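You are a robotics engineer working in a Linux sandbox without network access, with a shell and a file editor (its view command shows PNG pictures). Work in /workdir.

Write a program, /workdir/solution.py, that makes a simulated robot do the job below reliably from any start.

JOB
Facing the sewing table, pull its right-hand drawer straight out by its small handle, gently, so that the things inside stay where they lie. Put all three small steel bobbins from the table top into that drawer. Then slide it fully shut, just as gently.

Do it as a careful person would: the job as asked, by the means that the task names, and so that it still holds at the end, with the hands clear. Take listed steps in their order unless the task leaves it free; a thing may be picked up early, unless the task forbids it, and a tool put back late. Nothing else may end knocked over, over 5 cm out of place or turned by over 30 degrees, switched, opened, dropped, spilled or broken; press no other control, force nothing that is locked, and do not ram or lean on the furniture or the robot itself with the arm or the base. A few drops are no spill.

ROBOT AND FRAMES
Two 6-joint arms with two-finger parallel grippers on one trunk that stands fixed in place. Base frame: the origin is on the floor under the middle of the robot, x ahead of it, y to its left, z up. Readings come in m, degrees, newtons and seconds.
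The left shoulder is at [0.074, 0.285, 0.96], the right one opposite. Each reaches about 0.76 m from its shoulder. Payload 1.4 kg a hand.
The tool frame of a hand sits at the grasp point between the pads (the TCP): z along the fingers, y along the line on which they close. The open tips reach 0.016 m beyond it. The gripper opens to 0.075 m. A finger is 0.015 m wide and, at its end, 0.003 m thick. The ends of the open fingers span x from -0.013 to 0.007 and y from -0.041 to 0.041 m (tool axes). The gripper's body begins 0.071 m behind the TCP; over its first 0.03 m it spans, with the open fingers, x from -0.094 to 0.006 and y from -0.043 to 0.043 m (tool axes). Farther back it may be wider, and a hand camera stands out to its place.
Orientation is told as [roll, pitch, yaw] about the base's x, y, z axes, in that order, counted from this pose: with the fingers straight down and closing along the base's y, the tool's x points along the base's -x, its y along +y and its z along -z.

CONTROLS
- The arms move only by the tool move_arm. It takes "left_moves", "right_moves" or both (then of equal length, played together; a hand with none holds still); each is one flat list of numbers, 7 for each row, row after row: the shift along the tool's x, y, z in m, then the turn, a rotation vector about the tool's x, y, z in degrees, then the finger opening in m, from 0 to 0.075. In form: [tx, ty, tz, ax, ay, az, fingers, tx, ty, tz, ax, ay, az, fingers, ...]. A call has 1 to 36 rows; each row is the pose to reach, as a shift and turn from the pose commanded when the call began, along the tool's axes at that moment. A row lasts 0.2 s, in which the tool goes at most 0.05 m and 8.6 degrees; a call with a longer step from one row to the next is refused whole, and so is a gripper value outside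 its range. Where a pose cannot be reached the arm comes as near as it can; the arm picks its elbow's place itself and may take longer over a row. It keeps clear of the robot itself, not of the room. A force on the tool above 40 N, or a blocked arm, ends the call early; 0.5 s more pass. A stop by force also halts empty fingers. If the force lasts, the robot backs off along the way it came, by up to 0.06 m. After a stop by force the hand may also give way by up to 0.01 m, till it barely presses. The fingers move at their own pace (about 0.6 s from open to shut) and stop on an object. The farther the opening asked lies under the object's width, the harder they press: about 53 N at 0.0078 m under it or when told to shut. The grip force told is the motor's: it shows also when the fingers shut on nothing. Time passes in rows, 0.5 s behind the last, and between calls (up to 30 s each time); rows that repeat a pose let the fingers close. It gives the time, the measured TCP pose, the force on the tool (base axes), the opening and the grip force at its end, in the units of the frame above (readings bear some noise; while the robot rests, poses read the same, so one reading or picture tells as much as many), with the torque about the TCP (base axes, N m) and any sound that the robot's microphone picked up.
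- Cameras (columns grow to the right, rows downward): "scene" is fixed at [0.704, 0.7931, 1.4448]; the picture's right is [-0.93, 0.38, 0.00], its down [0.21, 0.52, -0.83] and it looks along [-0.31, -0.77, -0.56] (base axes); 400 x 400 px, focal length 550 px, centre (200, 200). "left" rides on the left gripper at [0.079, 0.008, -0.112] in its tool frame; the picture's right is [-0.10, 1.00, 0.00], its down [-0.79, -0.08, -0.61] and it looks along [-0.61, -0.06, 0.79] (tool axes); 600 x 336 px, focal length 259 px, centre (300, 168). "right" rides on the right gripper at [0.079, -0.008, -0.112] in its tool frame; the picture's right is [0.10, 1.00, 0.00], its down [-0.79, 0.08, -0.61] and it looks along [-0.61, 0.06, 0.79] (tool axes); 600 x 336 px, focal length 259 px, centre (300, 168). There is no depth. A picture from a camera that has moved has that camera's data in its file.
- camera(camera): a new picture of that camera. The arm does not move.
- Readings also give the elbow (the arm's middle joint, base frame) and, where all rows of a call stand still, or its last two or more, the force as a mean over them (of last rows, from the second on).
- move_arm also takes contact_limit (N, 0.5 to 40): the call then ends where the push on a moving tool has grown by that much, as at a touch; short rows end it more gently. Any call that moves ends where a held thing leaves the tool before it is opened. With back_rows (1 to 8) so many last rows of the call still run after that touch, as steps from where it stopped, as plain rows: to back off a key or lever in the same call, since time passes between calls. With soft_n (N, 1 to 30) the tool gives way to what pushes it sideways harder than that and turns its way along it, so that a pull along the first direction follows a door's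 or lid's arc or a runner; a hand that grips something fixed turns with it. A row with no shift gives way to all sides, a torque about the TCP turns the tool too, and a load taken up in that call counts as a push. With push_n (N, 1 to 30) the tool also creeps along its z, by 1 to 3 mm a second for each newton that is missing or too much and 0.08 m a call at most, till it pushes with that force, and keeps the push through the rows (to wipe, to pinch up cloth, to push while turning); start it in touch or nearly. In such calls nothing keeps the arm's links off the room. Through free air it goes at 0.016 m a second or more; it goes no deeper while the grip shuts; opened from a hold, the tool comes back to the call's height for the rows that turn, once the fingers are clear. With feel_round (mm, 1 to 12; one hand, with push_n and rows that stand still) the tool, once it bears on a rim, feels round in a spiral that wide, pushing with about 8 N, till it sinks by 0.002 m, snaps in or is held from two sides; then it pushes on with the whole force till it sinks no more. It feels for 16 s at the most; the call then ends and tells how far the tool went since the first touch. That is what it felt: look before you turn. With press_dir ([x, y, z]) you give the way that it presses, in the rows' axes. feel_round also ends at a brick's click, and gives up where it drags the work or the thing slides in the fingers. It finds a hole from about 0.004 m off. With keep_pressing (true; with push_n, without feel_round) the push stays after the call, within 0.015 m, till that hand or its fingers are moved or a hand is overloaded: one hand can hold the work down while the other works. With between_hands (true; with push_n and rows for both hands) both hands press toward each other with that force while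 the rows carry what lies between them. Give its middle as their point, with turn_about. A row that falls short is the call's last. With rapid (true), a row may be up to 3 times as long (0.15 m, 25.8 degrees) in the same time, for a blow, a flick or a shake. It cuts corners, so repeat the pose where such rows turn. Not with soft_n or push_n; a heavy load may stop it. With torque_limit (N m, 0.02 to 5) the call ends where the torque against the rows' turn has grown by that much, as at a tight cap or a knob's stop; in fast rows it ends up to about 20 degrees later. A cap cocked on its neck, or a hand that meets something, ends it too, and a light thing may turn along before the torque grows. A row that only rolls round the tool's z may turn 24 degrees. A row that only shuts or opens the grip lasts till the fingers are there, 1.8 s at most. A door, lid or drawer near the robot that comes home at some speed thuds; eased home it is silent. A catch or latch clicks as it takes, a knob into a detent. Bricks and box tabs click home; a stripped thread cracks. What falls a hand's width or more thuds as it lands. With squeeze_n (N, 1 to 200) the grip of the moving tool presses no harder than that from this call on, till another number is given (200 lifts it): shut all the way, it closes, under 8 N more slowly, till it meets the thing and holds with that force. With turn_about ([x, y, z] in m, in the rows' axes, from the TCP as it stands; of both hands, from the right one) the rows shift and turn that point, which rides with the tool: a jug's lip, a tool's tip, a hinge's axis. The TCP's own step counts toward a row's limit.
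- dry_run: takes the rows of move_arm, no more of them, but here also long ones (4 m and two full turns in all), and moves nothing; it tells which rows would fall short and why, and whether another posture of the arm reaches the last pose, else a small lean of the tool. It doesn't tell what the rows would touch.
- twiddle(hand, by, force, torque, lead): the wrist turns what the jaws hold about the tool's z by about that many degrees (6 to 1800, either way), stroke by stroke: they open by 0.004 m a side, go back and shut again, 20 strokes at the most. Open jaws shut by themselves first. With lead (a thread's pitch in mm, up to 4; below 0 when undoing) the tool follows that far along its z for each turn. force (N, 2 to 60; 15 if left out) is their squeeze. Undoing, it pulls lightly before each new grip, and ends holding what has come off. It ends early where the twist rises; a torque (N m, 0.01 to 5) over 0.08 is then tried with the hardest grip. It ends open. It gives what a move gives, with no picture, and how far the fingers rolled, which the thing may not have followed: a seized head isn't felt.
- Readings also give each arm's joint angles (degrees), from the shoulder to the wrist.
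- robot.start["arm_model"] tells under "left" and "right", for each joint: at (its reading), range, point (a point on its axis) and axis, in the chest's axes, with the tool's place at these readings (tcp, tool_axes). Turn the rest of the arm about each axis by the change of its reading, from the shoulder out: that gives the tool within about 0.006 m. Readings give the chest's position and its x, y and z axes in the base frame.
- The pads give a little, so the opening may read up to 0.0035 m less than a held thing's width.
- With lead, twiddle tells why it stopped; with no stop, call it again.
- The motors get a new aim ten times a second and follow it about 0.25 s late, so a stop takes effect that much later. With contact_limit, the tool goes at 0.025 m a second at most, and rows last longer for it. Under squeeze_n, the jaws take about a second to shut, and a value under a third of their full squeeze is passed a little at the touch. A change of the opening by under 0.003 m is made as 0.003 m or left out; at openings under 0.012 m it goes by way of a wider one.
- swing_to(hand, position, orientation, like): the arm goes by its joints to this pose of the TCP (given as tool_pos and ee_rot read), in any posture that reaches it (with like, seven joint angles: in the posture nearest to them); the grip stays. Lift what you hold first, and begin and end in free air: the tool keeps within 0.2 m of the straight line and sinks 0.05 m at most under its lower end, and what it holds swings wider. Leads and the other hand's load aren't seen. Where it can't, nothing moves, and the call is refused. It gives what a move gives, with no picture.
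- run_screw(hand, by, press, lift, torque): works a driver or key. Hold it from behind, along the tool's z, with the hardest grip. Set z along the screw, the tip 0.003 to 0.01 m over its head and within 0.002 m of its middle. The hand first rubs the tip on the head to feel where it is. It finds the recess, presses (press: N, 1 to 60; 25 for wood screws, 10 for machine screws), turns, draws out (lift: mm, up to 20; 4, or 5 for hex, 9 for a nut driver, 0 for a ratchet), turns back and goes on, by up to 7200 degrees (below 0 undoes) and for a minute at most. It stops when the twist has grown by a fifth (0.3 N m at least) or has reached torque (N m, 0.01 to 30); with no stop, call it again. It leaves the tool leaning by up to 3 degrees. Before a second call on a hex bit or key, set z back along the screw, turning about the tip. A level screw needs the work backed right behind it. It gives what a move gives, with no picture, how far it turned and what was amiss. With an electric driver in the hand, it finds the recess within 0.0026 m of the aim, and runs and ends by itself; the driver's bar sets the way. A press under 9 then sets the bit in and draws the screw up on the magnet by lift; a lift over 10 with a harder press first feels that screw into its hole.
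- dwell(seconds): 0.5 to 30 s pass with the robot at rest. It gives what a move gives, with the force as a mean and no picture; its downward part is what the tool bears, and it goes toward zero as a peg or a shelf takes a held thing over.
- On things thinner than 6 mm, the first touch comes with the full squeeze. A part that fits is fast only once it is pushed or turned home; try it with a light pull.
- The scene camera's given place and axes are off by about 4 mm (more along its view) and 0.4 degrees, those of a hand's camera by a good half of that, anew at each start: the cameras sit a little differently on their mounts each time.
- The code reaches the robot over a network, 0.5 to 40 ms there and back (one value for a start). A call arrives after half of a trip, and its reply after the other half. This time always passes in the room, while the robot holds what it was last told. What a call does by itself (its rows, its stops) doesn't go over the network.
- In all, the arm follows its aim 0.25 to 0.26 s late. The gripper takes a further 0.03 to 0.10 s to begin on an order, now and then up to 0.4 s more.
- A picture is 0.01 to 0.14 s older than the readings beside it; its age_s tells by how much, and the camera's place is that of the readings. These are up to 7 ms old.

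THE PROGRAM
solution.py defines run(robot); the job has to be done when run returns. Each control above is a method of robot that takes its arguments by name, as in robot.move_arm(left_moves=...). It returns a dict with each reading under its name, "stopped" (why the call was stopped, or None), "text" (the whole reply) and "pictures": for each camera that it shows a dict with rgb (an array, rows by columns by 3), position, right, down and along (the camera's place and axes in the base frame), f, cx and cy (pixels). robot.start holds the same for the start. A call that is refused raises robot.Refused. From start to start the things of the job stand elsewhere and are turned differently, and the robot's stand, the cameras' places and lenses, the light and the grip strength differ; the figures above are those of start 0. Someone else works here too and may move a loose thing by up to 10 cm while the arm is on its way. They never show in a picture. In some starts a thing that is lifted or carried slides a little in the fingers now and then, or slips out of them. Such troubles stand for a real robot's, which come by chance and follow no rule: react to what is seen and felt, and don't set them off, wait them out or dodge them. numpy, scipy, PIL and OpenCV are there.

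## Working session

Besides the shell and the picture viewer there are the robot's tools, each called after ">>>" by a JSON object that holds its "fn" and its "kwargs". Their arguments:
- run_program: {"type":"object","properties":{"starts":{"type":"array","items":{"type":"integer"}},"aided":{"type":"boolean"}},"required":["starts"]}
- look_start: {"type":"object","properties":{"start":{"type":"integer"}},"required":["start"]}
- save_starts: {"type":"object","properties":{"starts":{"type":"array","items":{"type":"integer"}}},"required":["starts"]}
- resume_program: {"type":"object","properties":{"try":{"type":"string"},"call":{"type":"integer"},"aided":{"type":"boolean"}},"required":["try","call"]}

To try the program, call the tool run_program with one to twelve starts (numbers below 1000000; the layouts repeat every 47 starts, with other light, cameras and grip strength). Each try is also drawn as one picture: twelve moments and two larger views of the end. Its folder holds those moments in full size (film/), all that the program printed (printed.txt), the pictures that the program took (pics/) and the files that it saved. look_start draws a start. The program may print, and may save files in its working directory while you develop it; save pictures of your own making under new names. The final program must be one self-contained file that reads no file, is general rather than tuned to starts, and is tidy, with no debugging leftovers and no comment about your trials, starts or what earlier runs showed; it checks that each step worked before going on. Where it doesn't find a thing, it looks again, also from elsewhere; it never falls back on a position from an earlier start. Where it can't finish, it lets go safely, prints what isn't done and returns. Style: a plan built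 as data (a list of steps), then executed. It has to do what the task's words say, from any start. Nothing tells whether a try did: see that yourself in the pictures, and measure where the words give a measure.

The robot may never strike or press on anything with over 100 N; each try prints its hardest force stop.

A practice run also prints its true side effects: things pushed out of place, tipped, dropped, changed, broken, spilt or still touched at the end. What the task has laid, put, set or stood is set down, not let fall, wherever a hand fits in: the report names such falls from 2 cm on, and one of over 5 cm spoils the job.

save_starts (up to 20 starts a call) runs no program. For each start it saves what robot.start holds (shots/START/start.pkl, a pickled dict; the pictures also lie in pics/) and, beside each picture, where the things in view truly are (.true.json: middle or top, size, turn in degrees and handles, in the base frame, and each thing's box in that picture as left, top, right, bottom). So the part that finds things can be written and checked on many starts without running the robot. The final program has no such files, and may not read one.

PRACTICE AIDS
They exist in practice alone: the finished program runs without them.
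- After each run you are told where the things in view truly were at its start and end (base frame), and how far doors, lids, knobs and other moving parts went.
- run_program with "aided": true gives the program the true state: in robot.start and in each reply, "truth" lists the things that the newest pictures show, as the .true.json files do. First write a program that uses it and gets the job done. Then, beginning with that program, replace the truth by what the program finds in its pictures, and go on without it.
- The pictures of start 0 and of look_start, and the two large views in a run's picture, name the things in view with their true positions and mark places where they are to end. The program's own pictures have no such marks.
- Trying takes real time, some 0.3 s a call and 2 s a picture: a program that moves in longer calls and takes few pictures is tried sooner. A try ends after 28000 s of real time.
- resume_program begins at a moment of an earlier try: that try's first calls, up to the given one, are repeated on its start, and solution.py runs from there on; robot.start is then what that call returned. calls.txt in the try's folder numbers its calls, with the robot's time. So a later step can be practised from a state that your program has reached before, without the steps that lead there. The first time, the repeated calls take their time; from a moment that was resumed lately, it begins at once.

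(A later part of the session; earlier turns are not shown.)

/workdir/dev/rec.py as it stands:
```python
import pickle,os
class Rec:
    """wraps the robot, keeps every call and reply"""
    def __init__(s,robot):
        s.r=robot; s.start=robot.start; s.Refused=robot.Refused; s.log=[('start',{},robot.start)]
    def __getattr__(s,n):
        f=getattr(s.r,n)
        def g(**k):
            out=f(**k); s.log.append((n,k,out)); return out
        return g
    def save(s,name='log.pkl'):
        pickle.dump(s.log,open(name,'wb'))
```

```bash
cd /workdir && cat dev/p4.py dev/p5.py dev/dbg.py
```

```text
# ---------------------------------------------------------------- choosing poses

def enough(value, plenty):
    """Up to 1 as a margin grows to plenty; falls off steeply once the margin is gone."""
    share = value / plenty
    return np.where(share < 0, 3 * share, np.minimum(share, 1))


def best_of(arm, stops, tool, merit, opening, boxes, least, fingers_avoid=None):
    """Picks among candidates, each a tool orientation with a few TCP places (stops) to be reached
    while the fingers and the rest of the arm keep their least gaps to the boxes.
    Returns the best one's index (or None) and score."""
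    q, reached = arm.solve(np.array(stops), tool)
    usable = np.flatnonzero(reached.all(0))
    q = q[:, usable]
    ease = enough(arm.chain.solve(*arm.chain.pose(q))[1].min(0), 0.015) + enough(arm.chain.room(q).min(0), 12)
    ease += merit[usable] - 0.05 * (q[0, :, 4:] ** 2).sum(1)
    best, top = None, -np.inf
    for part in np.array_split(np.argsort(-ease), len(ease) // 150 + 1):
        if not len(part) or ease[part[0]] + 2 < top:
            break
        spare = np.min(arm.gaps(q[:, part], opening, boxes, fingers_avoid), 1) - np.array(least)[:, None]
        score = np.where(spare.min(0) < 0, -np.inf, ease[part] + enough(spare, 0.012).sum(0))
        if score.max() > top:
            best, top = usable[part[score.argmax()]], score.max()
    return best, top


def plan_view(arm, point, distance, boxes):
    """A pose from which the hand's camera sees a point well, from about this distance."""
    place, axes = arm.estimate.mount(arm.side)
    heading, dip, share = grid(np.arange(-60, 121, 10), np.arange(45, 91, 9), [0.85, 1, 1.2])
    tool = aim(heading, dip)
    ray = unit(axes @ [0, -0.3, 1])
    position = point - tool @ place - distance * share[:, None] * (tool @ ray)
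    k, _ = best_of(arm, [position], tool, -((dip - 85) / 50) ** 2 - np.abs(share - 1), WIDE, boxes, (0.04, 0.04))
    return None if k is None else (position[k], tool[k])


def plan_handle(arm, opened):
    """The score, TCP (with the drawer shut) and tool axes for a hold on the handle over its whole way."""
    heading, dip, flip, along = grid(np.arange(-30, 61, 5), np.arange(0, 51, 5), [-1, 1], [-0.02, 0, 0.02])
    ahead = aim(heading, dip)[..., 2]
    across = flip[:, None] * unit(np.cross(ahead, V))
    tool = np.stack([np.cross(across, ahead), across, ahead], -1)
    position = HANDLE + along[:, None] * V - tool @ [-0.003, 0, 0.002]
    stops = [position + 0.005 * U, position - opened / 2 * U, position - (opened + 0.05) * U, position - opened * U - 0.06 * ahead]
    merit = -0.2 * (heading / 45) ** 2 - 0.1 * ((dip - 25) / 25) ** 2 - 5 * np.abs(along)
    k, score = best_of(arm, stops, tool, merit, HANDLE_OPENING, furniture(0) + handle_boxes(0)[1:], (0.001, 0.012))
    if k is None:
        return None
    softness = arm.give(arm.solve(position[k] - opened / 2 * U, tool[k])[0], U)[1]
    return score - 100 * softness, position[k], tool[k]


def pinch_place(centre, tool):
    """The TCP at which the pads hold a bobbin with the tips just off the table."""
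    tips = hand_balls(BOBBIN_OPENING)[0]
    lowest = (tool[..., 2, :] @ tips[:, :3].T - tips[:, 3]).min(-1)
    position = centre - tool @ [-0.002, 0, 0.009]
    position[..., 2] = TOP_Z + 0.003 - lowest
    return position


def way_out(tool):
    """The direction in which a hand leaves a bobbin."""
    return unit(Z - tool[..., 2])


def plan_pinch(arm, centre, opened, things):
    """TCP and tool axes for picking up a bobbin, or None if it lies too far or too tight."""
    heading, dip = grid(np.arange(-45, 136, 7.5), np.arange(42, 91, 3))
    tool = aim(heading, dip)
    position = pinch_place(centre, tool)
    stops = [position, position + 0.025 * way_out(tool), position + 0.07 * way_out(tool), position + 0.025 * Z]
    merit = -0.3 * ((dip - 80) / 30) ** 2
    k, _ = best_of(arm, stops, tool, merit, BOBBIN_OPENING, furniture(opened) + things, (0.001, 0.009), things + [MACHINE])
    return None if k is None else (position[k], tool[k])


def plan_set_down(arm, held, grip_dip, opened, stowed):
    """TCP and tool axes that stand a bobbin, held at this place of the tool, on the drawer's floor."""
    front = INSIDE[0, 0] - opened
    u, v, heading, dip = grid(np.arange(front + 0.045, -0.05, 0.02), np.arange(-0.2, 0.03, 0.02),
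                              np.arange(30, 136, 15), np.arange(55, 91, 7))
    tool, tilt = aim(heading, dip), np.radians(np.abs(dip - grip_dip))
    height = BOBBIN_HEIGHT / 2 * np.cos(tilt) + BOBBIN_RADIUS * np.sin(tilt)
    centre = np.column_stack([u, v, INSIDE[0, 2] + height + 0.001])
    position = centre - tool @ held
    tips = hand_balls(BOBBIN_OPENING)[0]
    position[:, 2] = np.maximum(position[:, 2], INSIDE[0, 2] + 0.003 - (tool[:, 2] @ tips[:, :3].T - tips[:, 3]).min(-1))
    apart = np.min([np.linalg.norm(centre - other, axis=1) for other in stowed] + [np.ones(len(u))], 0)
    merit = enough(apart - 0.035, 0.02) + enough(v - INSIDE[0, 1] - 0.03, 0.04) - (tilt / 0.7) ** 2 - 0.5 * np.hypot(u, v + 0.14)
    boxes = furniture(opened) + [bobbin_box(other) for other in stowed]
    walls = [box for box in boxes if box[1, 2] > INSIDE[0, 2]]
    k, _ = best_of(arm, [position + up * Z for up in (0, 0.04, 0.08, 0.13)], tool, merit, BOBBIN_OPENING, boxes, (0.008, 0.01), walls)
    if k is None:
        raise Setback("there is no place within reach in the drawer")
    return position[k], tool[k]


def plan_drag(arm, centre, opened, things):
    """TCP, tool axes and shift for drawing a bobbin nearer under the shut fingertips."""
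    heading, dip, roll, way = grid(np.arange(0, 91, 7.5), np.arange(22, 60, 4), np.arange(-60, 61, 20), np.arange(150, 301, 15))
    tool, tips = aim(heading, dip, roll), hand_balls(0)[0][:6]
    heights = tool[:, 2] @ tips[:, :3].T - tips[:, 3]
    low = np.exp((heights.min(1, keepdims=True) - heights) / 0.0007)
    contact = np.einsum("nij,nj->ni", tool, low @ tips[:, :3] / low.sum(1, keepdims=True))
    position = centre - contact
    position[:, 2] = TOP_Z + BOBBIN_HEIGHT - heights.min(1)
    shift = 0.08 * spin(2, np.radians(way))[..., 0]
    origin, axes = arm.estimate.table()
    shoulder = (arm.chain.base - origin) @ axes
    gain = np.linalg.norm(centre - shoulder) - np.linalg.norm(centre + shift - shoulder, axis=1)
    track = centre + np.linspace(0.15, 1, 7)[:, None, None] * shift
    free = np.min([box_distance(track, box) for box in things + [MACHINE]], 0) - BOBBIN_RADIUS
    inside = -box_distance(track[-1, :, :2], TOP[:, :2])
    merit = (gain / 0.08 + enough(free.min(0), 0.012) + enough(free[-1], 0.04) + enough(inside - 0.03, 0.02)
             + dip / 100 - 0.1 * (roll / 60) ** 2)
    stops = [position, position + 0.05 * way_out(tool), position + shift / 2, position + shift]
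    k, _ = best_of(arm, stops, tool, merit, 0, furniture(opened) + things, (-0.004, 0.002), things + [MACHINE])
    if k is None:
        raise Setback("a bobbin lies out of reach")
    return position[k], tool[k], shift[k]

# ---------------------------------------------------------------- the job

class Job:
    """What the robot knows of the job, and the actions that the plan is made of."""

    # Places high above any furniture: x, y, z in the base frame, heading and dip.  The last is the arm's rest.
    LOOKOUTS = {"left": [(0.38, 0.12, 1.0, -30, 62), (0.36, 0.32, 1.02, -35, 60)],
                "right": [(0.38, -0.10, 1.03, -5, 75), (0.36, -0.30, 1.06, 5, 75)]}
    # Points of the table top to look at for bobbins, with the camera's distance.
    SEARCH = [(0.16, -0.2, 0.36), (0.27, -0.17, 0.3), (0.12, -0.02, 0.33), (0.38, -0.27, 0.36), (0.06, -0.27, 0.27)]

    def __init__(self, robot):
        self.robot = robot
        chains = {side: Chain(robot.start, side) for side in ("left", "right")}
        self.estimate = Estimate(robot.start, chains)
        self.arms = {side: Arm(robot, side, self.estimate) for side in chains}
        self.picker = self.arms["right"]
        self.on_top, self.stowed, self.cushion = [], [], None
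        self.table_found = self.home_felt = False
        self.hold = None

    # ------------------------------------------------------------ looking

    @property
    def opened(self):
        return self.estimate["drawer"][0]

    def things(self, without=None):
        """Boxes round the loose things on the table top."""
        boxes = [bobbin_box(centre) for centre in self.on_top if centre is not without]
        if self.cushion is not None:
            boxes.append(self.cushion + np.array([[-0.031, -0.031, -0.024], [0.031, 0.031, 0.016]]))
        return boxes

    def obstacles(self):
        return furniture(self.opened) + handle_boxes(self.opened) + self.things()

    def look(self, arm):
        picture = arm.photograph()
        self.estimate.see_table(picture)
        return picture

    def go(self, arm, position, tool, **options):
        arm.travel(arm.solve(position, tool)[0], self.obstacles(), **options)

    def rest(self, arm):
        if np.abs(arm.angles - arm.home).max() > 0.1:
            arm.travel(arm.home, self.obstacles(), WIDE)

    def survey(self, least=1.1):
        """Takes a picture with the picking hand and notes what lies on the table and in the drawer."""
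        picture = self.look(self.picker)
        eye, axes = self.estimate.camera(picture)
        top = Overview(picture, eye, axes, np.array([TOP[0], [0.5, 0.2, TOP_Z]]), [MACHINE] + self.things()[len(self.on_top):])
        floor = np.array([INSIDE[0] - self.opened * U, [0.1, INSIDE[1, 1], INSIDE[0, 2]]])
        drawer = Overview(picture, eye, axes, floor, furniture(self.opened))
        self.on_top, self.stowed = top.revise(self.on_top, least), drawer.revise(self.stowed, least)
        cushion = top.cushion()
        self.cushion = self.cushion if cushion is None else cushion
        return picture

    def view(self, point, distance, least=1.1):
        pose = plan_view(self.picker, np.array(point), distance, self.obstacles())
        if pose:
            self.go(self.picker, *pose, opening=WIDE)
            self.survey(least)

    def find_bobbins(self):
        """Looks round until all three are accounted for; the second round takes any that stands on edge."""
        for least in (1.1, 0.8):
            for u, v, distance in self.SEARCH:
                if len(self.on_top) + len(self.stowed) >= 3 and self.on_top:
                    return
                self.view((u, v, TOP_Z), distance, least)
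            if self.on_top:
                return
            for v in (-0.14, 0.08):
                self.view((-0.06, v, INSIDE[0, 2]), 0.35, least)
            if len(self.stowed) >= 3:
                return

    def look_out(self):
        pictures = []
        for side, arm in self.arms.items():
            for *position, heading, dip in self.LOOKOUTS[side]:
                arm.home = arm.chain.solve(np.array(position), aim(heading, dip))[0]
                arm.follow(np.linspace(arm.angles, arm.home, 20), 0.18, WIDE)
                pictures.append(arm.photograph())
        return pictures

    # ------------------------------------------------------------ the drawer

    def take_handle(self):
        """Grips the handle with the arm that reaches it best, and returns that arm."""
        if self.hold is None:
            holds = [(*plan, arm) for arm in self.arms.values() for plan in [plan_handle(arm, PULL)] if plan]
            if not holds:
                raise Setback("neither arm reaches the handle")
            self.hold = max(holds, key=lambda hold: hold[0])[1:]
        position, tool, arm = self.hold
        for other in self.arms.values():
            if other is not arm:
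                self.rest(other)
        self.go(arm, position - self.opened * U - 0.06 * tool[:, 2] + 0.02 * Z, tool, opening=WIDE)
        self.look(arm)
        arm.slide(position - self.opened * U - 0.03 * tool[:, 2], tool, opening=HANDLE_OPENING)
        self.look(arm)
        arm.settle(position - self.opened * U, tool, 0.003)
        arm.grip(0)
        self.check_handle(arm)
        arm.relax()
        return arm

    def check_handle(self, arm):
        if not 0.006 < arm.read("grip_width") < 0.016:
            self.leave_handle(arm)
            raise Setback("the handle is not in the fingers")

    def leave_handle(self, arm):
        arm.relax()
        arm.grip(HANDLE_OPENING)
        position, tool = arm.pose()
        arm.slide(position - 0.06 * tool[:, 2])
        self.look(arm)

    def nudge_drawer(self, arm, distance, force, speed):
        """Leads the handle so far into the table with this force, and returns how far it went."""
        before = arm.pose()[0]
        try:
            arm.bear(distance * U, U, force, speed)
        finally:
            went = (arm.pose()[0] - before) @ U
            self.estimate.shift("drawer", -went, 0.03 * abs(went))
        self.check_handle(arm)
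        return went

    def slide_drawer(self, arm, goal):
        """Slides the drawer slowly to this opening.  The soft arm trails its command, so the force
        is raised by what each stretch falls short.  Returns the force that it took."""
        way, force, stretch = np.sign(self.opened - goal), 0, 0.01
        for _ in range(25):
            left = way * (self.opened - goal)
            if left < 0.004:
                return force
            step = min(stretch, left)
            went = way * self.nudge_drawer(arm, way * step, way * force, np.clip(step, 0.012, 0.04))
            force = np.clip(force + np.clip((step - went) / arm.give(arm.angles, U)[1], -4, 4), 0, STRONGEST)
            stretch = 2.5 * stretch if went > 0.5 * step else 0.01
        raise Setback("the drawer does not slide")

    def open_drawer(self):
        arm = self.take_handle()
        self.slide_drawer(arm, PULL)
        self.leave_handle(arm)

    def shut_drawer(self):
        """Slides the drawer nearly shut, then eases it on until more force moves it no farther."""
        arm = self.take_handle()
        force, extra = self.slide_drawer(arm, min(0.01, self.opened)), 0
        for _ in range(30):
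            went = self.nudge_drawer(arm, 0.002, min(force + extra, STRONGEST), 0.01)
            extra = extra + 2 if went < 0.0008 else extra
            self.home_felt = went < 0.0008 and extra > (6 if self.opened < 0.006 else 16)
            if self.home_felt:
                break
        self.leave_handle(arm)

    # ------------------------------------------------------------ the bobbins

    def sight(self, expected):
        """Measures the bobbin that was expected here.  Returns its entry in the list."""
        picture = self.survey()
        spotted = min(self.on_top, key=lambda centre: np.linalg.norm(centre - expected), default=None)
        if spotted is None or np.linalg.norm(spotted - expected) > 0.02:
            raise Setback("a bobbin is not where it was")
        self.estimate.see_bobbin(picture, spotted)
        spotted[:] = self.estimate.bobbin()
        return spotted

    def close_in(self, bobbin, position, tool, opening):
        """Comes down to a pose by a bobbin, which is measured again on the way.  Returns the corrected TCP."""
        offset = position - bobbin
        self.go(self.picker, position + 0.06 * way_out(tool), tool, opening=max(opening, BOBBIN_OPENING), margin=0.02)
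        first = self.sight(bobbin)
        if np.linalg.norm(first - bobbin) > 0.006:
            return None
        self.picker.slide(first + offset + 0.022 * way_out(tool), tool)
        bobbin = self.sight(first)
        if np.linalg.norm(first - bobbin) > 0.006:
            return None
        return bobbin

    def draw_nearer(self, bobbin):
        """Draws a bobbin that lies too far for a grip toward the arm, under the shut fingertips."""
        arm = self.picker
        position, tool, shift = plan_drag(arm, bobbin, self.opened, self.things(bobbin))
        offset = position - bobbin
        bobbin = self.close_in(bobbin, position, tool, 0)
        if bobbin is None:
            return
        arm.grip(0)
        arm.settle(bobbin + offset + 0.006 * Z, tool)
        arm.bear(-0.006 * Z, -Z, 2, 0.015)
        arm.bear(shift, -Z, 2, 0.03)
        arm.relax()
        arm.slide(arm.pose()[0] + 0.05 * way_out(tool), speed=0.05)
        bobbin += shift
        arm.grip(BOBBIN_OPENING)
        self.survey()

    def pick(self):
        """Lifts the nearest bobbin.  Returns its place in the tool frame, or None if there is none left."""
        arm = self.picker
        origin, axes = self.estimate.table()
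        self.rest(self.arms["left"])
        for _ in range(8):
            self.find_bobbins()
            if not self.on_top:
                return None
            bobbin = min(self.on_top, key=lambda centre: np.linalg.norm(origin + axes @ centre - arm.chain.base))
            pinch = plan_pinch(arm, bobbin, self.opened, self.things(bobbin))
            if pinch is None:
                self.draw_nearer(bobbin)
                continue
            position, tool = pinch
            offset = position - bobbin
            bobbin = self.close_in(bobbin, position, tool, BOBBIN_OPENING)
            if bobbin is not None:
                break
        else:
            raise Setback("the hand does not get to a bobbin")
        arm.settle(bobbin + offset, tool)
        self.look(arm)
        arm.grip(0)
        position, tool = arm.pose()
        arm.slide(position + 0.026 * Z, speed=0.05)
        self.check_bobbin()
        self.on_top = [centre for centre in self.on_top if centre is not bobbin]
        return (bobbin - position) @ tool * [1, 0, 1]

    def check_bobbin(self):
        if not 0.009 < self.picker.read("grip_width") < 0.028:
            raise Setback("the bobbin is not in the fingers")

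    def stow_bobbin(self):
        """Carries a bobbin low over the table and the drawer, and stands it on the drawer's floor."""
        arm = self.picker
        held = self.pick()
        if held is None:
            return
        lifted, tool = arm.pose()
        position, upright = plan_set_down(arm, held, np.degrees(np.arcsin(-tool[2, 2])), self.opened, self.stowed)
        edge = np.array([0.04, np.clip(position[1], -0.18, -0.12), lifted[2]])
        for goal in (edge, position + 0.025 * Z):
            self.go(arm, goal, upright if arm.solve(goal, upright)[1] else tool, speed=0.12, margin=0.012)
            self.check_bobbin()
        self.look(arm)
        arm.slide(position, upright, 0.03)
        self.check_bobbin()
        self.stowed.append(arm.pose()[0] + upright @ held)
        arm.grip(0.034)
        arm.slide(position + 0.05 * Z, upright, 0.05)
        arm.slide(position + 0.13 * Z, upright, opening=WIDE)
        self.survey()

    # ------------------------------------------------------------ the end

    def let_go(self):
        pass

    def withdraw(self):
        for arm in self.arms.values():
            self.rest(arm)


Step = namedtuple("Step", "task act done tries vital")


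def make_plan(job):
    return [
        Step("find the sewing table", job.find_table, lambda: job.table_found, 3, True),
        Step("pull the drawer out", job.open_drawer, lambda: job.opened > PULL - 0.03, 4, True),
        *(Step(f"put bobbin {count} of 3 in", job.stow_bobbin, lambda count=count: len(job.stowed) >= count, 5, False)
          for count in (1, 2, 3)),
        Step("slide the drawer shut", job.shut_drawer, lambda: job.home_felt and job.opened < 0.008, 4, True),
    ]


def carry_out(job, step):
    for _ in range(step.tries):
        if step.done():
            break
        try:
            step.act()
        except (Setback, job.robot.Refused) as trouble:
            print(f"While trying to {step.task}: {trouble}.")
            job.let_go()
    return step.done()


def run(robot):
    job = Job(robot)
    plan, undone = make_plan(job), []
    for number, step in enumerate(plan):
        if not carry_out(job, step):
            undone += plan[number:] if step.vital else [step]
            if step.vital:
                break
    job.withdraw()
    print("Not done: " + "; ".join(step.task for step in undone) + "." if undone else "All steps are done.")
# development wrapper: logging and (optionally) the true table place
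from rec import Rec
import time
np.set_printoptions(precision=1,suppress=True,linewidth=200)
_run=run
def _wrap(cls,name,show):
    f=getattr(cls,name)
    def g(self,*a,**k):
        out=f(self,*a,**k); show(self,out,*a,**k); return out
    setattr(cls,name,g)
def _n(): return f'#{len(_R.log)-1}'
_wrap(Estimate,'see_table',lambda e,o,p,*a,**k: _quiet or print(_n(),' table',p.side,o,'dr %.1f'%(e['drawer'][0]*1e3),'place',e['table']*[1e3,1e3,57.3]))
_wrap(Estimate,'see_bobbin',lambda e,o,p,s: print(_n(),' bobbin %.2f'%o,s[:2]*1e3,e['bobbin']*1e3))
_wrap(Job,'survey',lambda j,o,*a,**k: print(_n(),' top',*[b[:2]*1e3 for b in j.on_top],'in',*[b[:2]*1e3 for b in j.stowed],'cu',None if j.cushion is None else j.cushion[:2]*1e3))
def _sl(a,o,position,*x,**k): print(_n(),'slide',a.side,position*1e3,'err',(a.pose()[0]-position)*1e3,'F',np.array(a.read('contact_force'))@a.estimate.table()[1],'w %.1f'%(a.read('grip_width')*1e3),a.reply['stopped'] or '',*[l for l in a.reply['text'].split('\n') if not l.startswith(('left','right','chest','time'))])
_wrap(Arm,'slide',_sl)
_wrap(Arm,'travel',lambda a,o,g,*x,**k: _sl(a,o,a.pose(g)[0]) )
_wrap(Arm,'grip',lambda a,o,w,**k: print(_n(),'grip',w,a.read('grip_width'),a.pose()[0]*1e3,'dip %.0f'%np.degrees(np.arcsin(-a.pose()[1][2,2]))))
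_wrap(Arm,'bear',lambda a,o,sh,d,f,sp: print(_n(),'bear',sh*1e3,'f %.1f'%f,'at',a.pose()[0]*1e3,'F',np.array(a.read('contact_force'))@a.estimate.table()[1],'give %.2f'%(a.give(a.angles,d)[1]*1e3),*[l for l in a.reply['text'].split('\n') if not l.startswith(('left','right','chest','time'))]))
_quiet=False
if not hasattr(Job,'find_table') or AIDED:
    def _find(j):
        H=[np.array(t['handles'][0]) for t in j.robot.start['truth'] if t['name']=='sewing table right drawer'][0]
        pics=j.look_out(); j.estimate.reset('table',[H[0],H[1],-np.pi/4],[.008,.008,.015])
        for p in pics: j.estimate.see_fingers(p)
        for p in pics: j.estimate.see_table(p)
        j.table_found=True; print('true',H*1e3)
    Job.find_table=_find
def run(robot):
    global _R
    _R=Rec(robot); _out=sys.stdout; sys.stdout=open('trace.txt','w')
    try: _run(_R)
    finally:
        _R.save(); sys.stdout.close(); sys.stdout=_out; print(*[l for l in open('trace.txt') if not l.startswith(('#','true'))],sep='',end='')
```

>>> {"fn": "run_program", "kwargs": {"starts": [47], "aided": true}}

```text
start 47: the program ran to its end; ended at 320 s after 197 calls; force stops 0; side effects: none; picture: runs/009_start47/film.png
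truly, at the start (base frame, m): sewing table right drawer middle [0.787, -0.211, 0.651], slid to 0.0 (shut 0.0, open 0.34); bobbin middle [0.595, -0.233, 0.757], turned -63.0 degrees; bobbin middle [0.604, -0.454, 0.757], turned -154.0 degrees; bobbin middle [0.539, -0.235, 0.757], turned -110.0 degrees; rough stone middle [0.364, -0.512, 0.865], turned 116.0 degrees; rough stone middle [0.406, -0.557, 0.864], turned -103.0 degrees; stone tray middle [0.332, -0.587, 0.862], turned -135.0 degrees; pin cushion middle [0.672, -0.431, 0.77]; stone tumbler power switch middle [0.488, -0.679, 0.887], slid to -0.0 (shut 0.0, open 0.012)
truly, at the end (base frame, m): sewing table right drawer middle [0.779, -0.202, 0.651], slid to 0.0118 (shut 0.0, open 0.34); rough stone middle [0.364, -0.512, 0.865], turned 116.0 degrees; rough stone middle [0.406, -0.557, 0.864], turned -103.0 degrees; rough stone middle [0.31, -0.566, 0.863], turned 160.0 degrees; stone tray middle [0.332, -0.587, 0.862], turned -135.0 degrees; rough stone middle [0.353, -0.608, 0.864], turned 169.0 degrees; rough stone middle [0.258, -0.619, 0.863], turned 64.0 degrees; rough stone middle [0.3, -0.661, 0.863], turned -176.0 degrees; stone tumbler power switch middle [0.488, -0.679, 0.887], slid to -0.0 (shut 0.0, open 0.012); pin cushion middle [0.672, -0.431, 0.77]
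truly, parts that move: sewing table right drawer slides from 0 (shut) to 340 (open) mm: 0 at the start, 0 to 241.1 on the way, 11.8 at the end; stone tumbler power switch slides from 0 (shut) to 12 (open) mm: -0 at the start, -0 to -0 on the way, -0 at the end; sewing machine power switch slides from 0 (shut) to 12 (open) mm: -0 at the start, -0 to -0 on the way, -0 at the end; sewing machine stitch dial turns from 0 (shut) to 180 (open) degrees: 0 at the start, 0 to 0 on the way, 0 at the end; sewing machine hand wheel turns from 0 (shut) to 360 (open) degrees: -0 at the start, -0 to -0 on the way, -0 at the end; stone tumbler grit disc turns from 0 (shut) to 360 (open) degrees: -0 at the start, -0 to -0 on the way, -0 at the end; stone tumbler lid turns from 0 (shut) to 95 (open) degrees: -0 at the start, -0 to -0 on the way, -0 at the end
While trying to put bobbin 3 of 3 in: the bobbin is not in the fingers.
While trying to put bobbin 3 of 3 in: the bobbin is not in the fingers.
While trying to put bobbin 3 of 3 in: the bobbin is not in the fingers.
Not done: slide the drawer shut.
```

```bash
cd /workdir && cut -c1-220 runs/009_start47/trace.txt
```

```text
#8  table left (88, 30) dr -0.3 place [641.  -65.3 -44.9]
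#8  table left (82, 19) dr -0.3 place [642.4 -65.9 -45. ]
#8  table right (80, 26) dr -0.4 place [642.2 -66.2 -44.9]
#8  table right (109, 59) dr -0.3 place [642.  -66.6 -44.8]
true [640. -64. 670.]
#9 slide left [-50.2   7.4 725.4] err [ 0.1 -0.2  0.9] F [-5.2 -2.   4. ] w 75.1 
#10  table left (49, 27) dr -0.9 place [644.5 -69.8 -45.1]
#11 slide left [-25.1   5.3 688.2] err [ 0.1 -0.9 -0.8] F [-10.1  -2.2   6.9] w 36.0 
#12  table left (42, 26) dr -0.9 place [645.6 -70.9 -45.3]
#13 slide left [ -0.5   3.1 671. ] err [ 0.8 -0.1  0.9] F [-10.2  -2.1   5.5] w 36.0 
#14 grip 0 0.0097 [  0.6   4.  672.8] dip 35
#16 bear [-10.  -0.  -0.] f -0.0 at [ -6.5   5.5 674.3] F [13.9  3.1 -8.2] give 2.92
#17 bear [-25.  -0.  -0.] f -1.1 at [-30.1   5.7 673.1] F [11.7  1.8 -7.1] give 3.07
#18 bear [-62.5  -0.   -0. ] f -1.6 at [-90.3   4.7 672.7] F [11.1  1.7 -9.1] give 3.32
#19 bear [-156.2   -0.    -0. ] f -2.3 at [-243.7    2.3  670.6] F [10.4  0.4 -7.9] give 3.42
#20 bear [-7. -0. -0.] f -3.1 at [-247.7    1.6  670.2] F [9.5 1.  0.1] give 3.41
#22 grip 0.036 0.0358 [-246.     1.2  670.3] dip 32
#23 slide left [-296.8    4.9  702.1] err [-2.7 -2.1 -2.5] F [ 0.6 -1.  -3.7] w 35.8 
#24  table left (84, 27) dr 241.5 place [646.6 -71.5 -45.5]
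#25 slide left [-474.6   81.  1024.1] err [-0.  -0.7  1.6] F [-0.4 -2.5 -3.4] w 74.9 
#26 slide right [  77.3 -275.1  949.7] err [1.7 0.1 0.7] F [-9.  -5.4 -3.4] w 75.1 
#27  table right (82, 40) dr 241.5 place [645.5 -72.8 -45.7]
#27  top [  51. -189.] [  88. -149.] [ 249. -298.] in cu None
#28 slide right [  46.1 -195.4  828.5] err [1.7 1.6 1.9] F [-1.8 -2.3  1.7] w 40.0 
#29  table right (18, 10) dr 241.1 place [645.3 -73.  -45.6]
#29  top [  50. -190.] [  88. -150.] [ 248. -298.] in cu [ 281.4 -235.1]
#29  bobbin 0.47 [  50. -190.] [  50. -190.]
#30 slide right [  46.9 -194.1  790.6] err [-0.2 -1.8 -0.8] F [-0.8 -1.3  2.4] w 40.0 
#31  table right (10, 2) dr 241.1 place [645.3 -73.  -45.6]
#31  top [  49. -192.] [  87. -152.] [ 248. -298.] in cu [ 281.4 -235.1]
#31  bobbin 0.58 [  49. -192.] [  49.3 -192.7]
#32 slide right [  47.2 -195.4  768.7] err [ 0.4 -1.1 -1.3] F [ 0.  -1.   1.6] w 40.0 
#33  table right (6, 1) dr 240.9 place [645.8 -72.4 -45.6]
#34 grip 0 0.0214 [  46.7 -196.   767.5] dip 81
#35 slide right [  46.7 -196.   793.5] err [ 0.  -0.9 -2.4] F [ 0.9  1.9 -2.5] w 21.4 
#36 slide right [  40.  -143.9  791.1] err [ 0.1 -0.9  1.1] F [2.1 1.  0.1] w 21.4 
#37 slide right [ -71.9 -143.9  679.9] err [ 0.7 -1.6  0. ] F [-1.5 -2.8  2.1] w 21.4 
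#38  table right (6, 9) dr 240.9 place [645.8 -72.4 -45.6]
#39 slide right [ -71.9 -143.9  654.9] err [2.3 7.2 3.6] F [-0.6 -3.9  2.8] w 21.2 
#40 grip 0.034 0.0344 [ -69.9 -137.6  657.8] dip 82
#41 slide right [ -71.9 -143.9  704.9] err [ 1.9 -2.  -2.5] F [ 4.5  9.6 -4.8] w 34.4 
#42 slide right [ -71.9 -143.9  784.9] err [ 0.4  0.9 -1.1] F [ 2.   5.6 -2.7] w 74.3 
#43  table right (23, 16) dr 240.2 place [644.3 -74.2 -45.8]
#43  top [  89. -146.] [ 248. -298.] in [ -68.2 -122.5] cu [ 281.4 -235.1]
#44 slide right [  80.4 -157.2  828.3] err [ 0.2  0.1 -2.2] F [-5.8 -6.1  0.3] w 40.3 
#45  table right (23, 3) dr 240.2 place [644.3 -74.2 -45.8]
#45  top [  89. -150.] [ 248. -298.] in [ -68.2 -122.5] cu [ 281.4 -235.1]
#45  bobbin 0.32 [  89. -150.] [  89. -150.]
#46 slide right [  84.1 -156.4  790.8] err [1.1 1.  0.3] F [4.2 5.3 1.3] w 40.3 
#47  table right (19, 2) dr 240.2 place [644.2 -74.3 -45.8]
#47  top [  89. -149.] [ 248. -298.] in [ -68.2 -122.5] cu [ 281.4 -235.1]
#47  bobbin 0.53 [  89. -149.] [  88.9 -149.6]
#48 slide right [  86.1 -153.3  769. ] err [2.7 4.9 6.8] F [-2.1 -3.4  0.2] w 40.3 
#49 slide right [  86.1 -153.3  769. ] err [1.3 1.3 0.7] F [-4.9 -6.3  1.8] w 40.3 
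#50  table right (13, 4) dr 240.2 place [644.2 -74.3 -45.8]
#51 grip 0 0.0214 [  87.2 -151.2  770.5] dip 72
#52 slide right [  87.2 -151.2  796.5] err [ 1.7  1.1 -0.1] F [-3.5 -2.3 -0.9] w 21.4 
#53 slide right [  40.  -120.   796.4] err [-0.3 -1.9 -3.1] F [-1.3 -2.8 -1.9] w 21.4 
#54 slide right [-71.2 -62.9 682.8] err [1.4 2.  1.3] F [-0.1 -0.7  1.9] w 21.4 
#55  table right (16, 2) dr 240.4 place [643.6 -75.  -45.9]
#56 slide right [-71.2 -62.9 657.8] err [2.2 6.5 6.6] F [-1.1 -3.1  1.7] w 21.4 
#57 grip 0.034 0.0344 [-69.6 -57.9 661.6] dip 68
#58 slide right [-71.2 -62.9 707.8] err [ 1.2 -2.1 -3.8] F [ 2.7  5.6 -2.7] w 34.4 
#59 slide right [-71.2 -62.9 787.8] err [-0.2  0.1 -0.8] F [-0.1 -0.4 -3.2] w 74.3 
#60  table right (34, 14) dr 240.3 place [643.5 -75.2 -45.9]
#60  top [ 248. -298.] in [-69.3 -51.5] [ -68.2 -122.5] cu [ 281.4 -235.1]
#61 slide right [ 221.2 -309.1  824.2] err [-0.5 -0.  -2.5] F [ 0.7  0.6 -1.1] w 40.3 
#62  table right (46, 5) dr 240.3 place [643.5 -75.1 -45.9]
#62  top [ 252. -299.] in [-69.3 -51.5] [ -68.2 -122.5] cu [ 281.4 -235.1]
#62  bobbin 0.68 [ 252. -299.] [ 251.8 -299.6]
#63 slide right [ 237.6 -305.5  788.8] err [1.7 2.4 2.3] F [-5.3 -2.9  1.6] w 40.3 
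#64  table right (46, 6) dr 240.3 place [643.5 -75.1 -45.9]
#64  top [ 252. -298.] in [-69.3 -51.5] [ -68.2 -122.5] cu [ 281.4 -235.1]
#64  bobbin 0.60 [ 252. -298.] [ 252.  -299.8]
#65 slide right [ 245.  -302.7  768.2] err [1.3 2.3 2.5] F [-3.7 -1.3  1.4] w 40.3 
#66 slide right [ 245.  -302.7  768.2] err [-1.2  0.9 -0.1] F [-0.4  0.7  2.1] w 40.3 
#67  table right (33, 19) dr 240.2 place [643.6 -75.  -45.9]
#68 grip 0 0.0295 [ 244.5 -302.6  768.1] dip 48
#69 slide right [ 244.5 -302.6  794.1] err [ 0.3  0.9 -1.1] F [ 0.3  0.6 -1.8] w 29.5 
While trying to put bobbin 3 of 3 in: the bobbin is not in the fingers.
#70 slide right [ 223.6 -311.6  823.4] err [-1.  -0.1 -1.2] F [ 4.5  1.9 -1.1] w 39.4 
#71  table right (47, 2) dr 240.2 place [643.7 -74.9 -45.9]
#71  top [ 250. -297.] in [-69.3 -51.5] [ -68.2 -122.5] cu [ 281.4 -235.1]
#71  bobbin 0.66 [ 250. -297.] [ 251.3 -299.5]
#72 slide right [ 236.3 -305.7  788.3] err [1.4 0.6 2.7] F [-3.4 -2.5  0.7] w 39.4 
#73  table right (47, 5) dr 240.2 place [643.7 -74.8 -45.8]
#73  top [ 250. -299.] in [-69.3 -51.5] [ -68.2 -122.5] cu [ 281.4 -235.1]
#73  bobbin 0.75 [ 250. -299.] [ 251.4 -299.4]
#74 slide right [ 244.2 -302.4  767.9] err [ 4.  -1.1  1.8] F [-8.1 -4.3  2.4] w 39.4 
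#75 slide right [ 244.2 -302.4  767.9] err [-0.2  1.6  0.6] F [ 1.8  0.7 -1.4] w 39.4 
#76  table right (31, 7) dr 240.2 place [643.8 -74.7 -45.8]
#77 grip 0 0.0295 [ 244.1 -299.9  769.3] dip 45
#78 slide right [ 244.1 -299.9  795.3] err [ 0.5  1.2 -0.8] F [ 0.8  0.2 -2.4] w 29.5 
While trying to put bobbin 3 of 3 in: the bobbin is not in the fingers.
#79 slide right [ 223.  -311.2  823.4] err [-0.  -0.2 -1.6] F [ 5.4  3.4 -2.4] w 39.4 
#80  table right (42, 7) dr 240.2 place [643.7 -74.8 -45.8]
#80  top [ 250. -295.] in [-69.3 -51.5] [ -68.2 -122.5] cu [ 281.4 -235.1]
#80  bobbin 0.26 [ 250. -295.] [ 251.1 -299.4]
#81 slide right [ 236.1 -305.6  788.3] err [2.5 0.8 2.6] F [-5.8 -2.8  1.5] w 39.4 
#82  table right (46, 5) dr 240.2 place [643.7 -74.8 -45.9]
#82  top [ 250. -295.] in [-69.3 -51.5] [ -68.2 -122.5] cu [ 281.4 -235.1]
#82  bobbin 0.43 [ 250. -295.] [ 251.2 -299.4]
#83 slide right [ 244.  -302.4  767.9] err [1.  2.5 2.3] F [-4.6 -2.   1.5] w 39.4 
#84 slide right [ 244.  -302.4  767.9] err [1.7 1.  1. ] F [-1.  -0.9  1.1] w 39.4 
#85  table right (27, 6) dr 240.2 place [643.7 -74.8 -45.9]
#86 grip 0 0.0295 [ 245.3 -300.7  768.5] dip 45
#87 slide right [ 245.3 -300.7  794.5] err [3.7 0.6 1.5] F [ 1.8 -0.2 -1.9] w 29.5 
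While trying to put bobbin 3 of 3 in: the bobbin is not in the fingers.
#88 slide right [ 222.8 -311.1  823.4] err [ 0.1  0.3 -1.8] F [ 4.8  3.1 -2.2] w 39.4 
#89  table right (42, 6) dr 240.2 place [643.8 -74.7 -45.8]
#89  top [ 258. -295.] in [-69.3 -51.5] [ -68.2 -122.5] cu [ 281.4 -235.1]
#89  bobbin 0.62 [ 258. -295.] [ 252.1 -299.1]
#90 slide right [ 237.2 -305.3  788.3] err [1.4 1.  2.6] F [-8.1 -4.6  2.1] w 39.4 
#91  table right (49, 3) dr 240.0 place [643.5 -75.1 -45.9]
#91  top [ 255. -297.] in [-69.3 -51.5] [ -68.2 -122.5] cu [ 281.4 -235.1]
#91  bobbin 0.53 [ 255. -297.] [ 252.2 -299.1]
#92 slide right [ 245.  -302.1  767.9] err [ 2.  -0.1  1.8] F [-4.  -3.   1.8] w 39.4 
#93 slide right [ 245.  -302.1  767.9] err [-0.3  1.6  0.5] F [-0.5 -0.4  2. ] w 39.4 
#94  table right (31, 18) dr 240.0 place [643.5 -75.  -45.9]
#95 grip 0 0.0209 [ 245.2 -301.4  769.1] dip 45
#96 slide right [ 245.2 -301.4  795.1] err [ 0.9  0.6 -0.9] F [-0.3 -1.1 -3. ] w 20.9 
#97 slide right [  40.  -120.   794.2] err [2.  2.3 1.2] F [-1.8 -3.1  0.5] w 20.9 
#98 slide right [-72.3  15.1 684. ] err [2.7 4.9 6.4] F [ 0.7 -1.4  1.5] w 20.9 
#99  table right (45, 23) dr 240.1 place [643.3 -75.3 -45.9]
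#100 slide right [-72.3  15.1 659. ] err [3.9 7.2 6.3] F [ 2.4  4.5 -1. ] w 20.9 
#101 grip 0.034 0.0338 [-69.1  19.3 660.2] dip 54
#102 slide right [-72.3  15.1 709. ] err [-0.2 -1.1 -4.4] F [ 3.   9.  -2.4] w 33.8 
#103 slide right [-72.3  15.1 789. ] err [-0.5  1.6 -1. ] F [ 0.8  1.9 -2.5] w 74.5 
#104  table right (42, 6) dr 239.9 place [643.2 -75.3 -45.9]
#104  top in [-63.9  44.5] [-69.3 -51.5] [ -68.2 -122.5] [-67.1  27.2] cu [ 281.4 -235.1]
#105 slide right [ -32.2 -366.3 1061.3] err [-0.3 -1.7 -0.7] F [3.2 6.1 3.9] w 74.5 
#106 slide left [-290.3    7.4  725.4] err [-3.9 -4.3 -2.6] F [-0.4  2.5 -0.7] w 74.9 
#107  table left (51, 39) dr 239.8 place [642.9 -74.8 -45.8]
#108 slide left [-265.7    5.3  688.2] err [ 1.6  0.6 -0.1] F [-0.1  0.6  2.6] w 35.8 
#109  table left (90, 45) dr 239.9 place [643.5 -75.4 -46. ]
#110 slide left [-241.3    3.1  671. ] err [ 1.7 -0.2 -0.4] F [-1.7 -0.2  2.2] w 35.8 
#111 grip 0 0.0099 [-240.1    3.7  670.4] dip 35
#113 bear [10.  0.  0.] f 0.0 at [-236.9    3.7  670.2] F [-10.9  -2.8   8.8] give 3.56
#114 bear [10.  0.  0.] f 2.0 at [-229.8    2.6  670.4] F [-11.2  -1.2   7.7] give 3.55
#115 bear [25.  0.  0.] f 2.9 at [-208.3    2.6  670.6] F [-10.2  -1.3   7.6] give 3.59
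#116 bear [62.5  0.   0. ] f 3.8 at [-147.9    3.9  672.5] F [-14.   -2.9   8.6] give 3.58
#117 bear [138.2   0.    0. ] f 4.4 at [-12.1   4.  674.6] F [-16.   -0.9   6.3] give 3.03
#118 bear [2. 0. 0.] f 5.2 at [-11.8   4.3 674.7] F [-12.8  -0.6   3.7] give 3.05
#119 bear [2. 0. 0.] f 7.2 at [-11.2   3.9 674.7] F [-11.6   0.5   2.9] give 3.07
#120 bear [2. 0. 0.] f 9.2 at [-10.5   3.4 675.5] F [-7.9  1.1  1. ] give 3.09
#121 bear [2. 0. 0.] f 11.2 at [-11.    4.2 676.2] F [-9.9  1.4 -0.9] give 3.13
#122 bear [2. 0. 0.] f 13.2 at [-11.8   6.4 676.7] F [-6.2  3.1 -3.6] give 3.17
#123 bear [2. 0. 0.] f 15.2 at [-12.5   8.  678.5] F [-7.4  3.  -3.2] give 3.19
#124 bear [2. 0. 0.] f 17.2 at [-12.9   9.7 680. ] F [-13.4   1.   -2.5] give 3.20
#125 bear [2. 0. 0.] f 19.2 at [-13.8  11.  681. ] F [-13.6   2.7  -4.5] give 3.21
#126 bear [2. 0. 0.] f 21.2 at [-14.8  12.3 682. ] F [-9.   3.4 -5.4] give 3.21
#128 grip 0.036 0.0358 [-18.3  13.5 676.6] dip 49
#129 slide left [-57.3  18.5 721.9] err [-1.7 -3.5 -3.8] F [ 6.9  2.  -2.8] w 35.8 
#130  table left (38, 51) dr 15.0 place [643.5 -75.4 -46. ]
#131 slide left [-65.5   7.4 725.4] err [-1.9 -2.4 -3.7] F [ 6.5  2.2 -6. ] w 74.9 
#132  table left (31, 49) dr 15.0 place [643.5 -75.4 -46. ]
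#133 slide left [-41.    5.3 688.2] err [0.9 0.8 1.9] F [-9.2 -1.6  6.2] w 35.8 
#134  table left (62, 6) dr 14.7 place [643.6 -75.6 -46. ]
#135 slide left [-16.1   3.1 671. ] err [1.  0.1 1.1] F [-6.1 -0.3  4.1] w 35.8 
#136 grip 0 0.0097 [-15.3   3.2 672.3] dip 35
#138 bear [4.7 0.  0. ] f 0.0 at [-13.    2.9 672.3] F [-14.2  -2.4   8.7] give 3.05
#139 bear [2. 0. 0.] f 0.8 at [-12.3   2.4 672.5] F [-12.1  -1.5   6.4] give 3.06
#140 bear [2. 0. 0.] f 2.8 at [-11.7   2.  671.7] F [-13.7  -2.6   6.7] give 3.09
#141 bear [2. 0. 0.] f 4.8 at [-11.6   2.6 671.9] F [-12.8  -1.6   5.2] give 3.12
#142 bear [2. 0. 0.] f 6.8 at [-10.7   2.5 673.5] F [-2.8  2.1 -0.1] give 3.14
#143 bear [2. 0. 0.] f 6.8 at [-11.1   3.3 674.2] F [-12.8  -0.3   1.6] give 3.17
#144 bear [2. 0. 0.] f 8.8 at [-11.3   3.8 675.2] F [-3.4  2.3 -2.3] give 3.18
#145 bear [2. 0. 0.] f 10.8 at [-11.8   5.2 676. ] F [-2.1  2.6 -4.3] give 3.20
#146 bear [2. 0. 0.] f 12.8 at [-13.1   6.7 675.9] F [-15.2   1.1  -0.3] give 3.24
#147 bear [2. 0. 0.] f 14.8 at [-13.7   8.1 676.9] F [-13.7   1.3  -1.1] give 3.25
#148 bear [2. 0. 0.] f 16.8 at [-14.3   9.5 678.2] F [-16.1   0.6  -2.3] give 3.25
#150 grip 0.036 0.0358 [-17.2  10.  673.8] dip 48
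#151 slide left [-57.3  14.2 718.2] err [-1.3 -3.4 -4.7] F [ 6.   0.6 -3.9] w 35.8 
#152  table left (50, 36) dr 12.3 place [643.3 -75.5 -45.9]
#153 slide left [-62.7   7.4 725.4] err [-1.9 -1.6 -4.9] F [ 5.8  1.6 -4.6] w 74.9 
#154  table left (58, 22) dr 12.3 place [643.4 -75.6 -46. ]
#155 slide left [-38.2   5.3 688.2] err [0.5 0.1 1.4] F [-4.9 -1.1  3.8] w 35.8 
#156  table left (49, 18) dr 12.2 place [643.5 -75.7 -46. ]
#157 slide left [-13.7   3.1 671. ] err [-0.2  1.5  1.5] F [-7.8 -1.1  5.1] w 35.8 
#158 grip 0 0.0097 [-12.9   3.6 671.8] dip 35
#160 bear [2. 0. 0.] f 0.0 at [-12.6   5.  672.1] F [-20.1  -5.8  12. ] give 3.03
#161 bear [2. 0. 0.] f 2.0 at [-11.4   4.  672.6] F [-11.1  -2.4   6.4] give 3.03
#162 bear [2. 0. 0.] f 2.0 at [-11.7   4.3 671.8] F [-13.3  -2.    6.5] give 3.05
#163 bear [2. 0. 0.] f 4.0 at [-10.9   3.5 672.3] F [-13.   -2.3   5.5] give 3.07
#164 bear [2. 0. 0.] f 4.0 at [-10.5   3.9 672.7] F [-16.9  -3.7   6.8] give 3.08
#165 bear [2. 0. 0.] f 6.0 at [ -9.7   3.5 673.3] F [-13.   -1.6   4.2] give 3.10
#166 bear [2. 0. 0.] f 8.0 at [-10.    3.7 674.2] F [-7.2  1.2  0.4] give 3.13
#167 bear [2. 0. 0.] f 10.0 at [-10.4   4.5 675.1] F [-9.1  1.4  0.6] give 3.16
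#168 bear [2. 0. 0.] f 12.0 at [-11.8   7.2 675.2] F [-14.2   0.1   0.5] give 3.21
#169 bear [2. 0. 0.] f 14.0 at [-11.7   7.8 677. ] F [-13.7   1.8  -0.7] give 3.20
#170 bear [2. 0. 0.] f 16.0 at [-12.9  10.3 677.8] F [-10.3   2.6  -3.1] give 3.22
#172 grip 0.036 0.0358 [-15.3  10.  674.2] dip 47
#173 slide left [-56.2  14.4 717.8] err [-2.3 -2.1 -5.3] F [ 5.9  0.9 -3.8] w 35.8 
#174  table left (60, 25) dr 12.1 place [643.5 -75.8 -46. ]
#175 slide left [-62.5   7.4 725.4] err [-3.  -1.9 -4.8] F [ 4.8  1.6 -3.1] w 74.9 
#176  table left (46, 34) dr 12.2 place [643.5 -75.7 -46. ]
#177 slide left [-38.2   5.3 688.2] err [-0.1  0.2  0.6] F [-6.1 -1.   2.6] w 35.8 
#178  table left (39, 31) dr 12.2 place [643.5 -75.7 -46. ]
#179 slide left [-13.6   3.1 671. ] err [-0.5  1.   0.2] F [-12.5  -2.7   5.6] w 35.8 
#180 grip 0 0.0097 [-12.7   3.3 672.9] dip 35
#182 bear [2. 0. 0.] f 0.0 at [-12.6   3.3 672.4] F [-11.6  -2.2   6.1] give 3.02
#183 bear [2. 0. 0.] f 2.0 at [-11.9   3.5 672.6] F [-14.2  -2.4   6.5] give 3.03
#184 bear [2. 0. 0.] f 4.0 at [-10.5   2.9 673.6] F [-13.3  -1.4   5.8] give 3.04
#185 bear [2. 0. 0.] f 4.0 at [-10.2   2.  672.4] F [-13.8  -1.6   6. ] give 3.07
#186 bear [2. 0. 0.] f 6.0 at [ -9.4   2.9 674.1] F [-11.7  -0.5   4. ] give 3.07
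#187 bear [2. 0. 0.] f 6.0 at [ -9.5   1.9 673.2] F [-8.1  0.1  2.7] give 3.10
#188 bear [2. 0. 0.] f 8.0 at [ -9.5   4.  674.9] F [-3.6  2.6 -0.9] give 3.13
#189 bear [2. 0. 0.] f 10.0 at [ -9.9   3.9 675.6] F [-7.9  0.4 -1.1] give 3.15
#190 bear [2. 0. 0.] f 12.0 at [-10.3   5.9 676.4] F [-19.7  -1.8   3.1] give 3.18
#191 bear [2. 0. 0.] f 14.0 at [-11.3   6.6 676.6] F [-16.3   0.2   1.1] give 3.21
#192 bear [2. 0. 0.] f 16.0 at [-11.6   8.3 679.1] F [-15.    0.6  -1. ] give 3.21
#194 grip 0.036 0.0358 [-14.4   9.8 675.2] dip 47
#195 slide left [-55.4  13.4 719. ] err [-2.9 -1.5 -5.5] F [ 9.4  2.3 -4.2] w 35.8 
#196  table left (53, 32) dr 10.8 place [643.6 -75.9 -46. ]
#197 slide left [-475.8   79.6 1023.2] err [ 0.2 -0.3 -0.7] F [3.2 1.  0.9] w 74.9 
Not done: slide the drawer shut.
```

View /workdir/runs/009_start47/film.png

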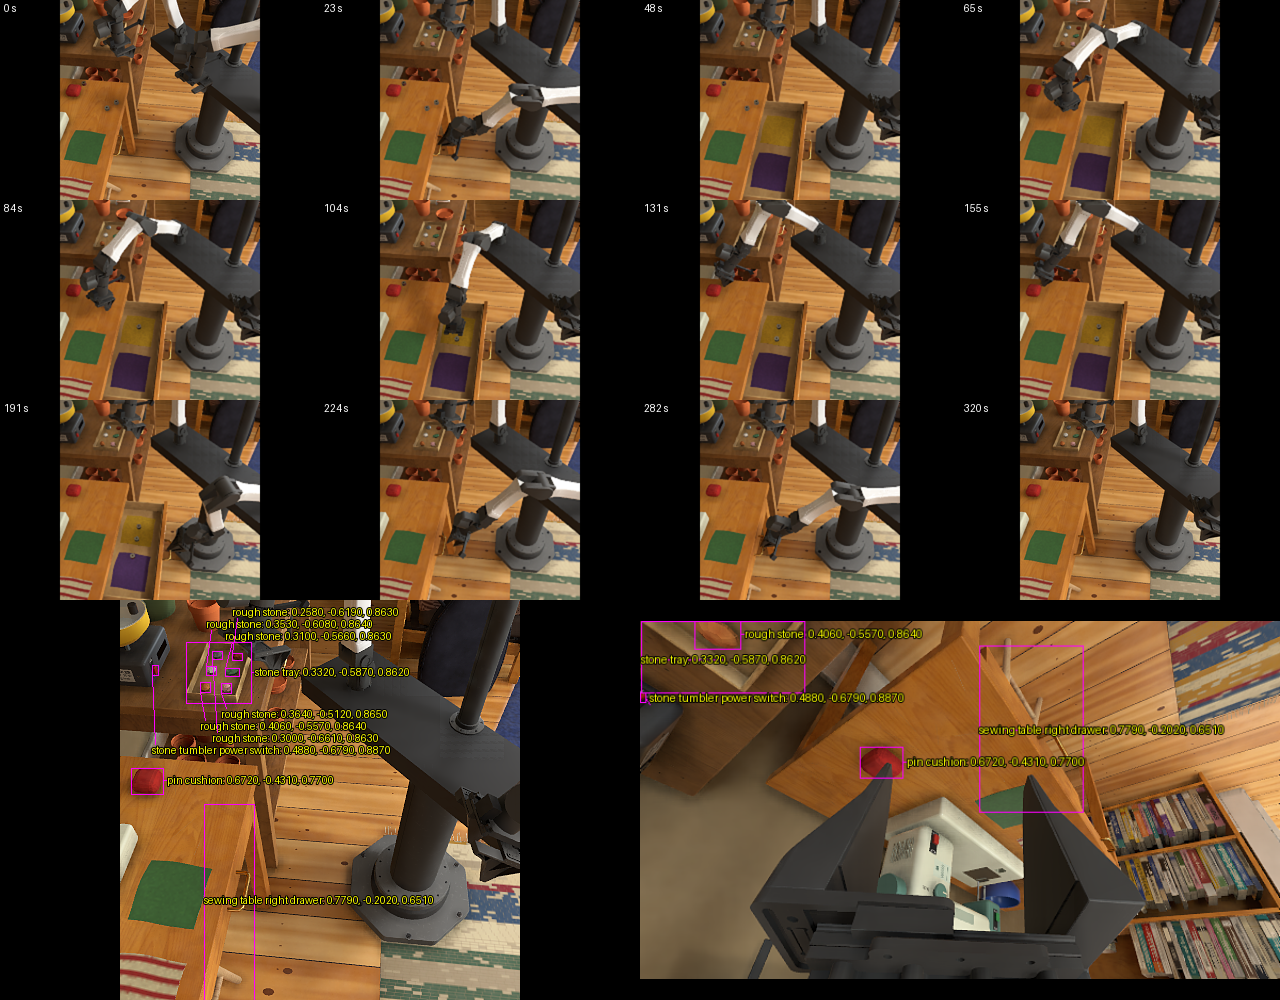

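```bash
cd /workdir && cat dev/rec.py; ls runs/009_start47 runs/009_start47/film; sed -n 112,130p runs/009_start47/calls.txt | cut -c1-200
```

```text
import pickle,os
class Rec:
    """wraps the robot, keeps every call and reply"""
    def __init__(s,robot):
        s.r=robot; s.start=robot.start; s.Refused=robot.Refused; s.log=[('start',{},robot.start)]
    def __getattr__(s,n):
        f=getattr(s.r,n)
        def g(**k):
            out=f(**k); s.log.append((n,k,out)); return out
        return g
    def save(s,name='log.pkl'):
        pickle.dump(s.log,open(name,'wb'))
runs/009_start47:
calls.txt
film
film.png
log.pkl
pics
printed.txt
solution.py
trace.txt

runs/009_start47/film:
00_0s.png
01_23s.png
02_48s.png
03_65s.png
04_84s.png
05_104s.png
06_131s.png
07_155s.png
08_191s.png
09_224s.png
10_282s.png
11_320s.png
112 192.0 s move_arm
113 194.1 s move_arm
114 196.2 s move_arm
115 198.4 s move_arm
116 201.1 s move_arm
117 205.8 s move_arm
118 207.2 s move_arm
119 208.5 s move_arm
120 209.8 s move_arm
121 211.2 s move_arm
122 212.6 s move_arm
123 213.9 s move_arm
124 215.2 s move_arm
125 216.6 s move_arm
126 217.9 s move_arm
127 221.0 s move_arm
128 222.2 s move_arm
129 224.1 s move_arm
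130 224.1 s camera
```

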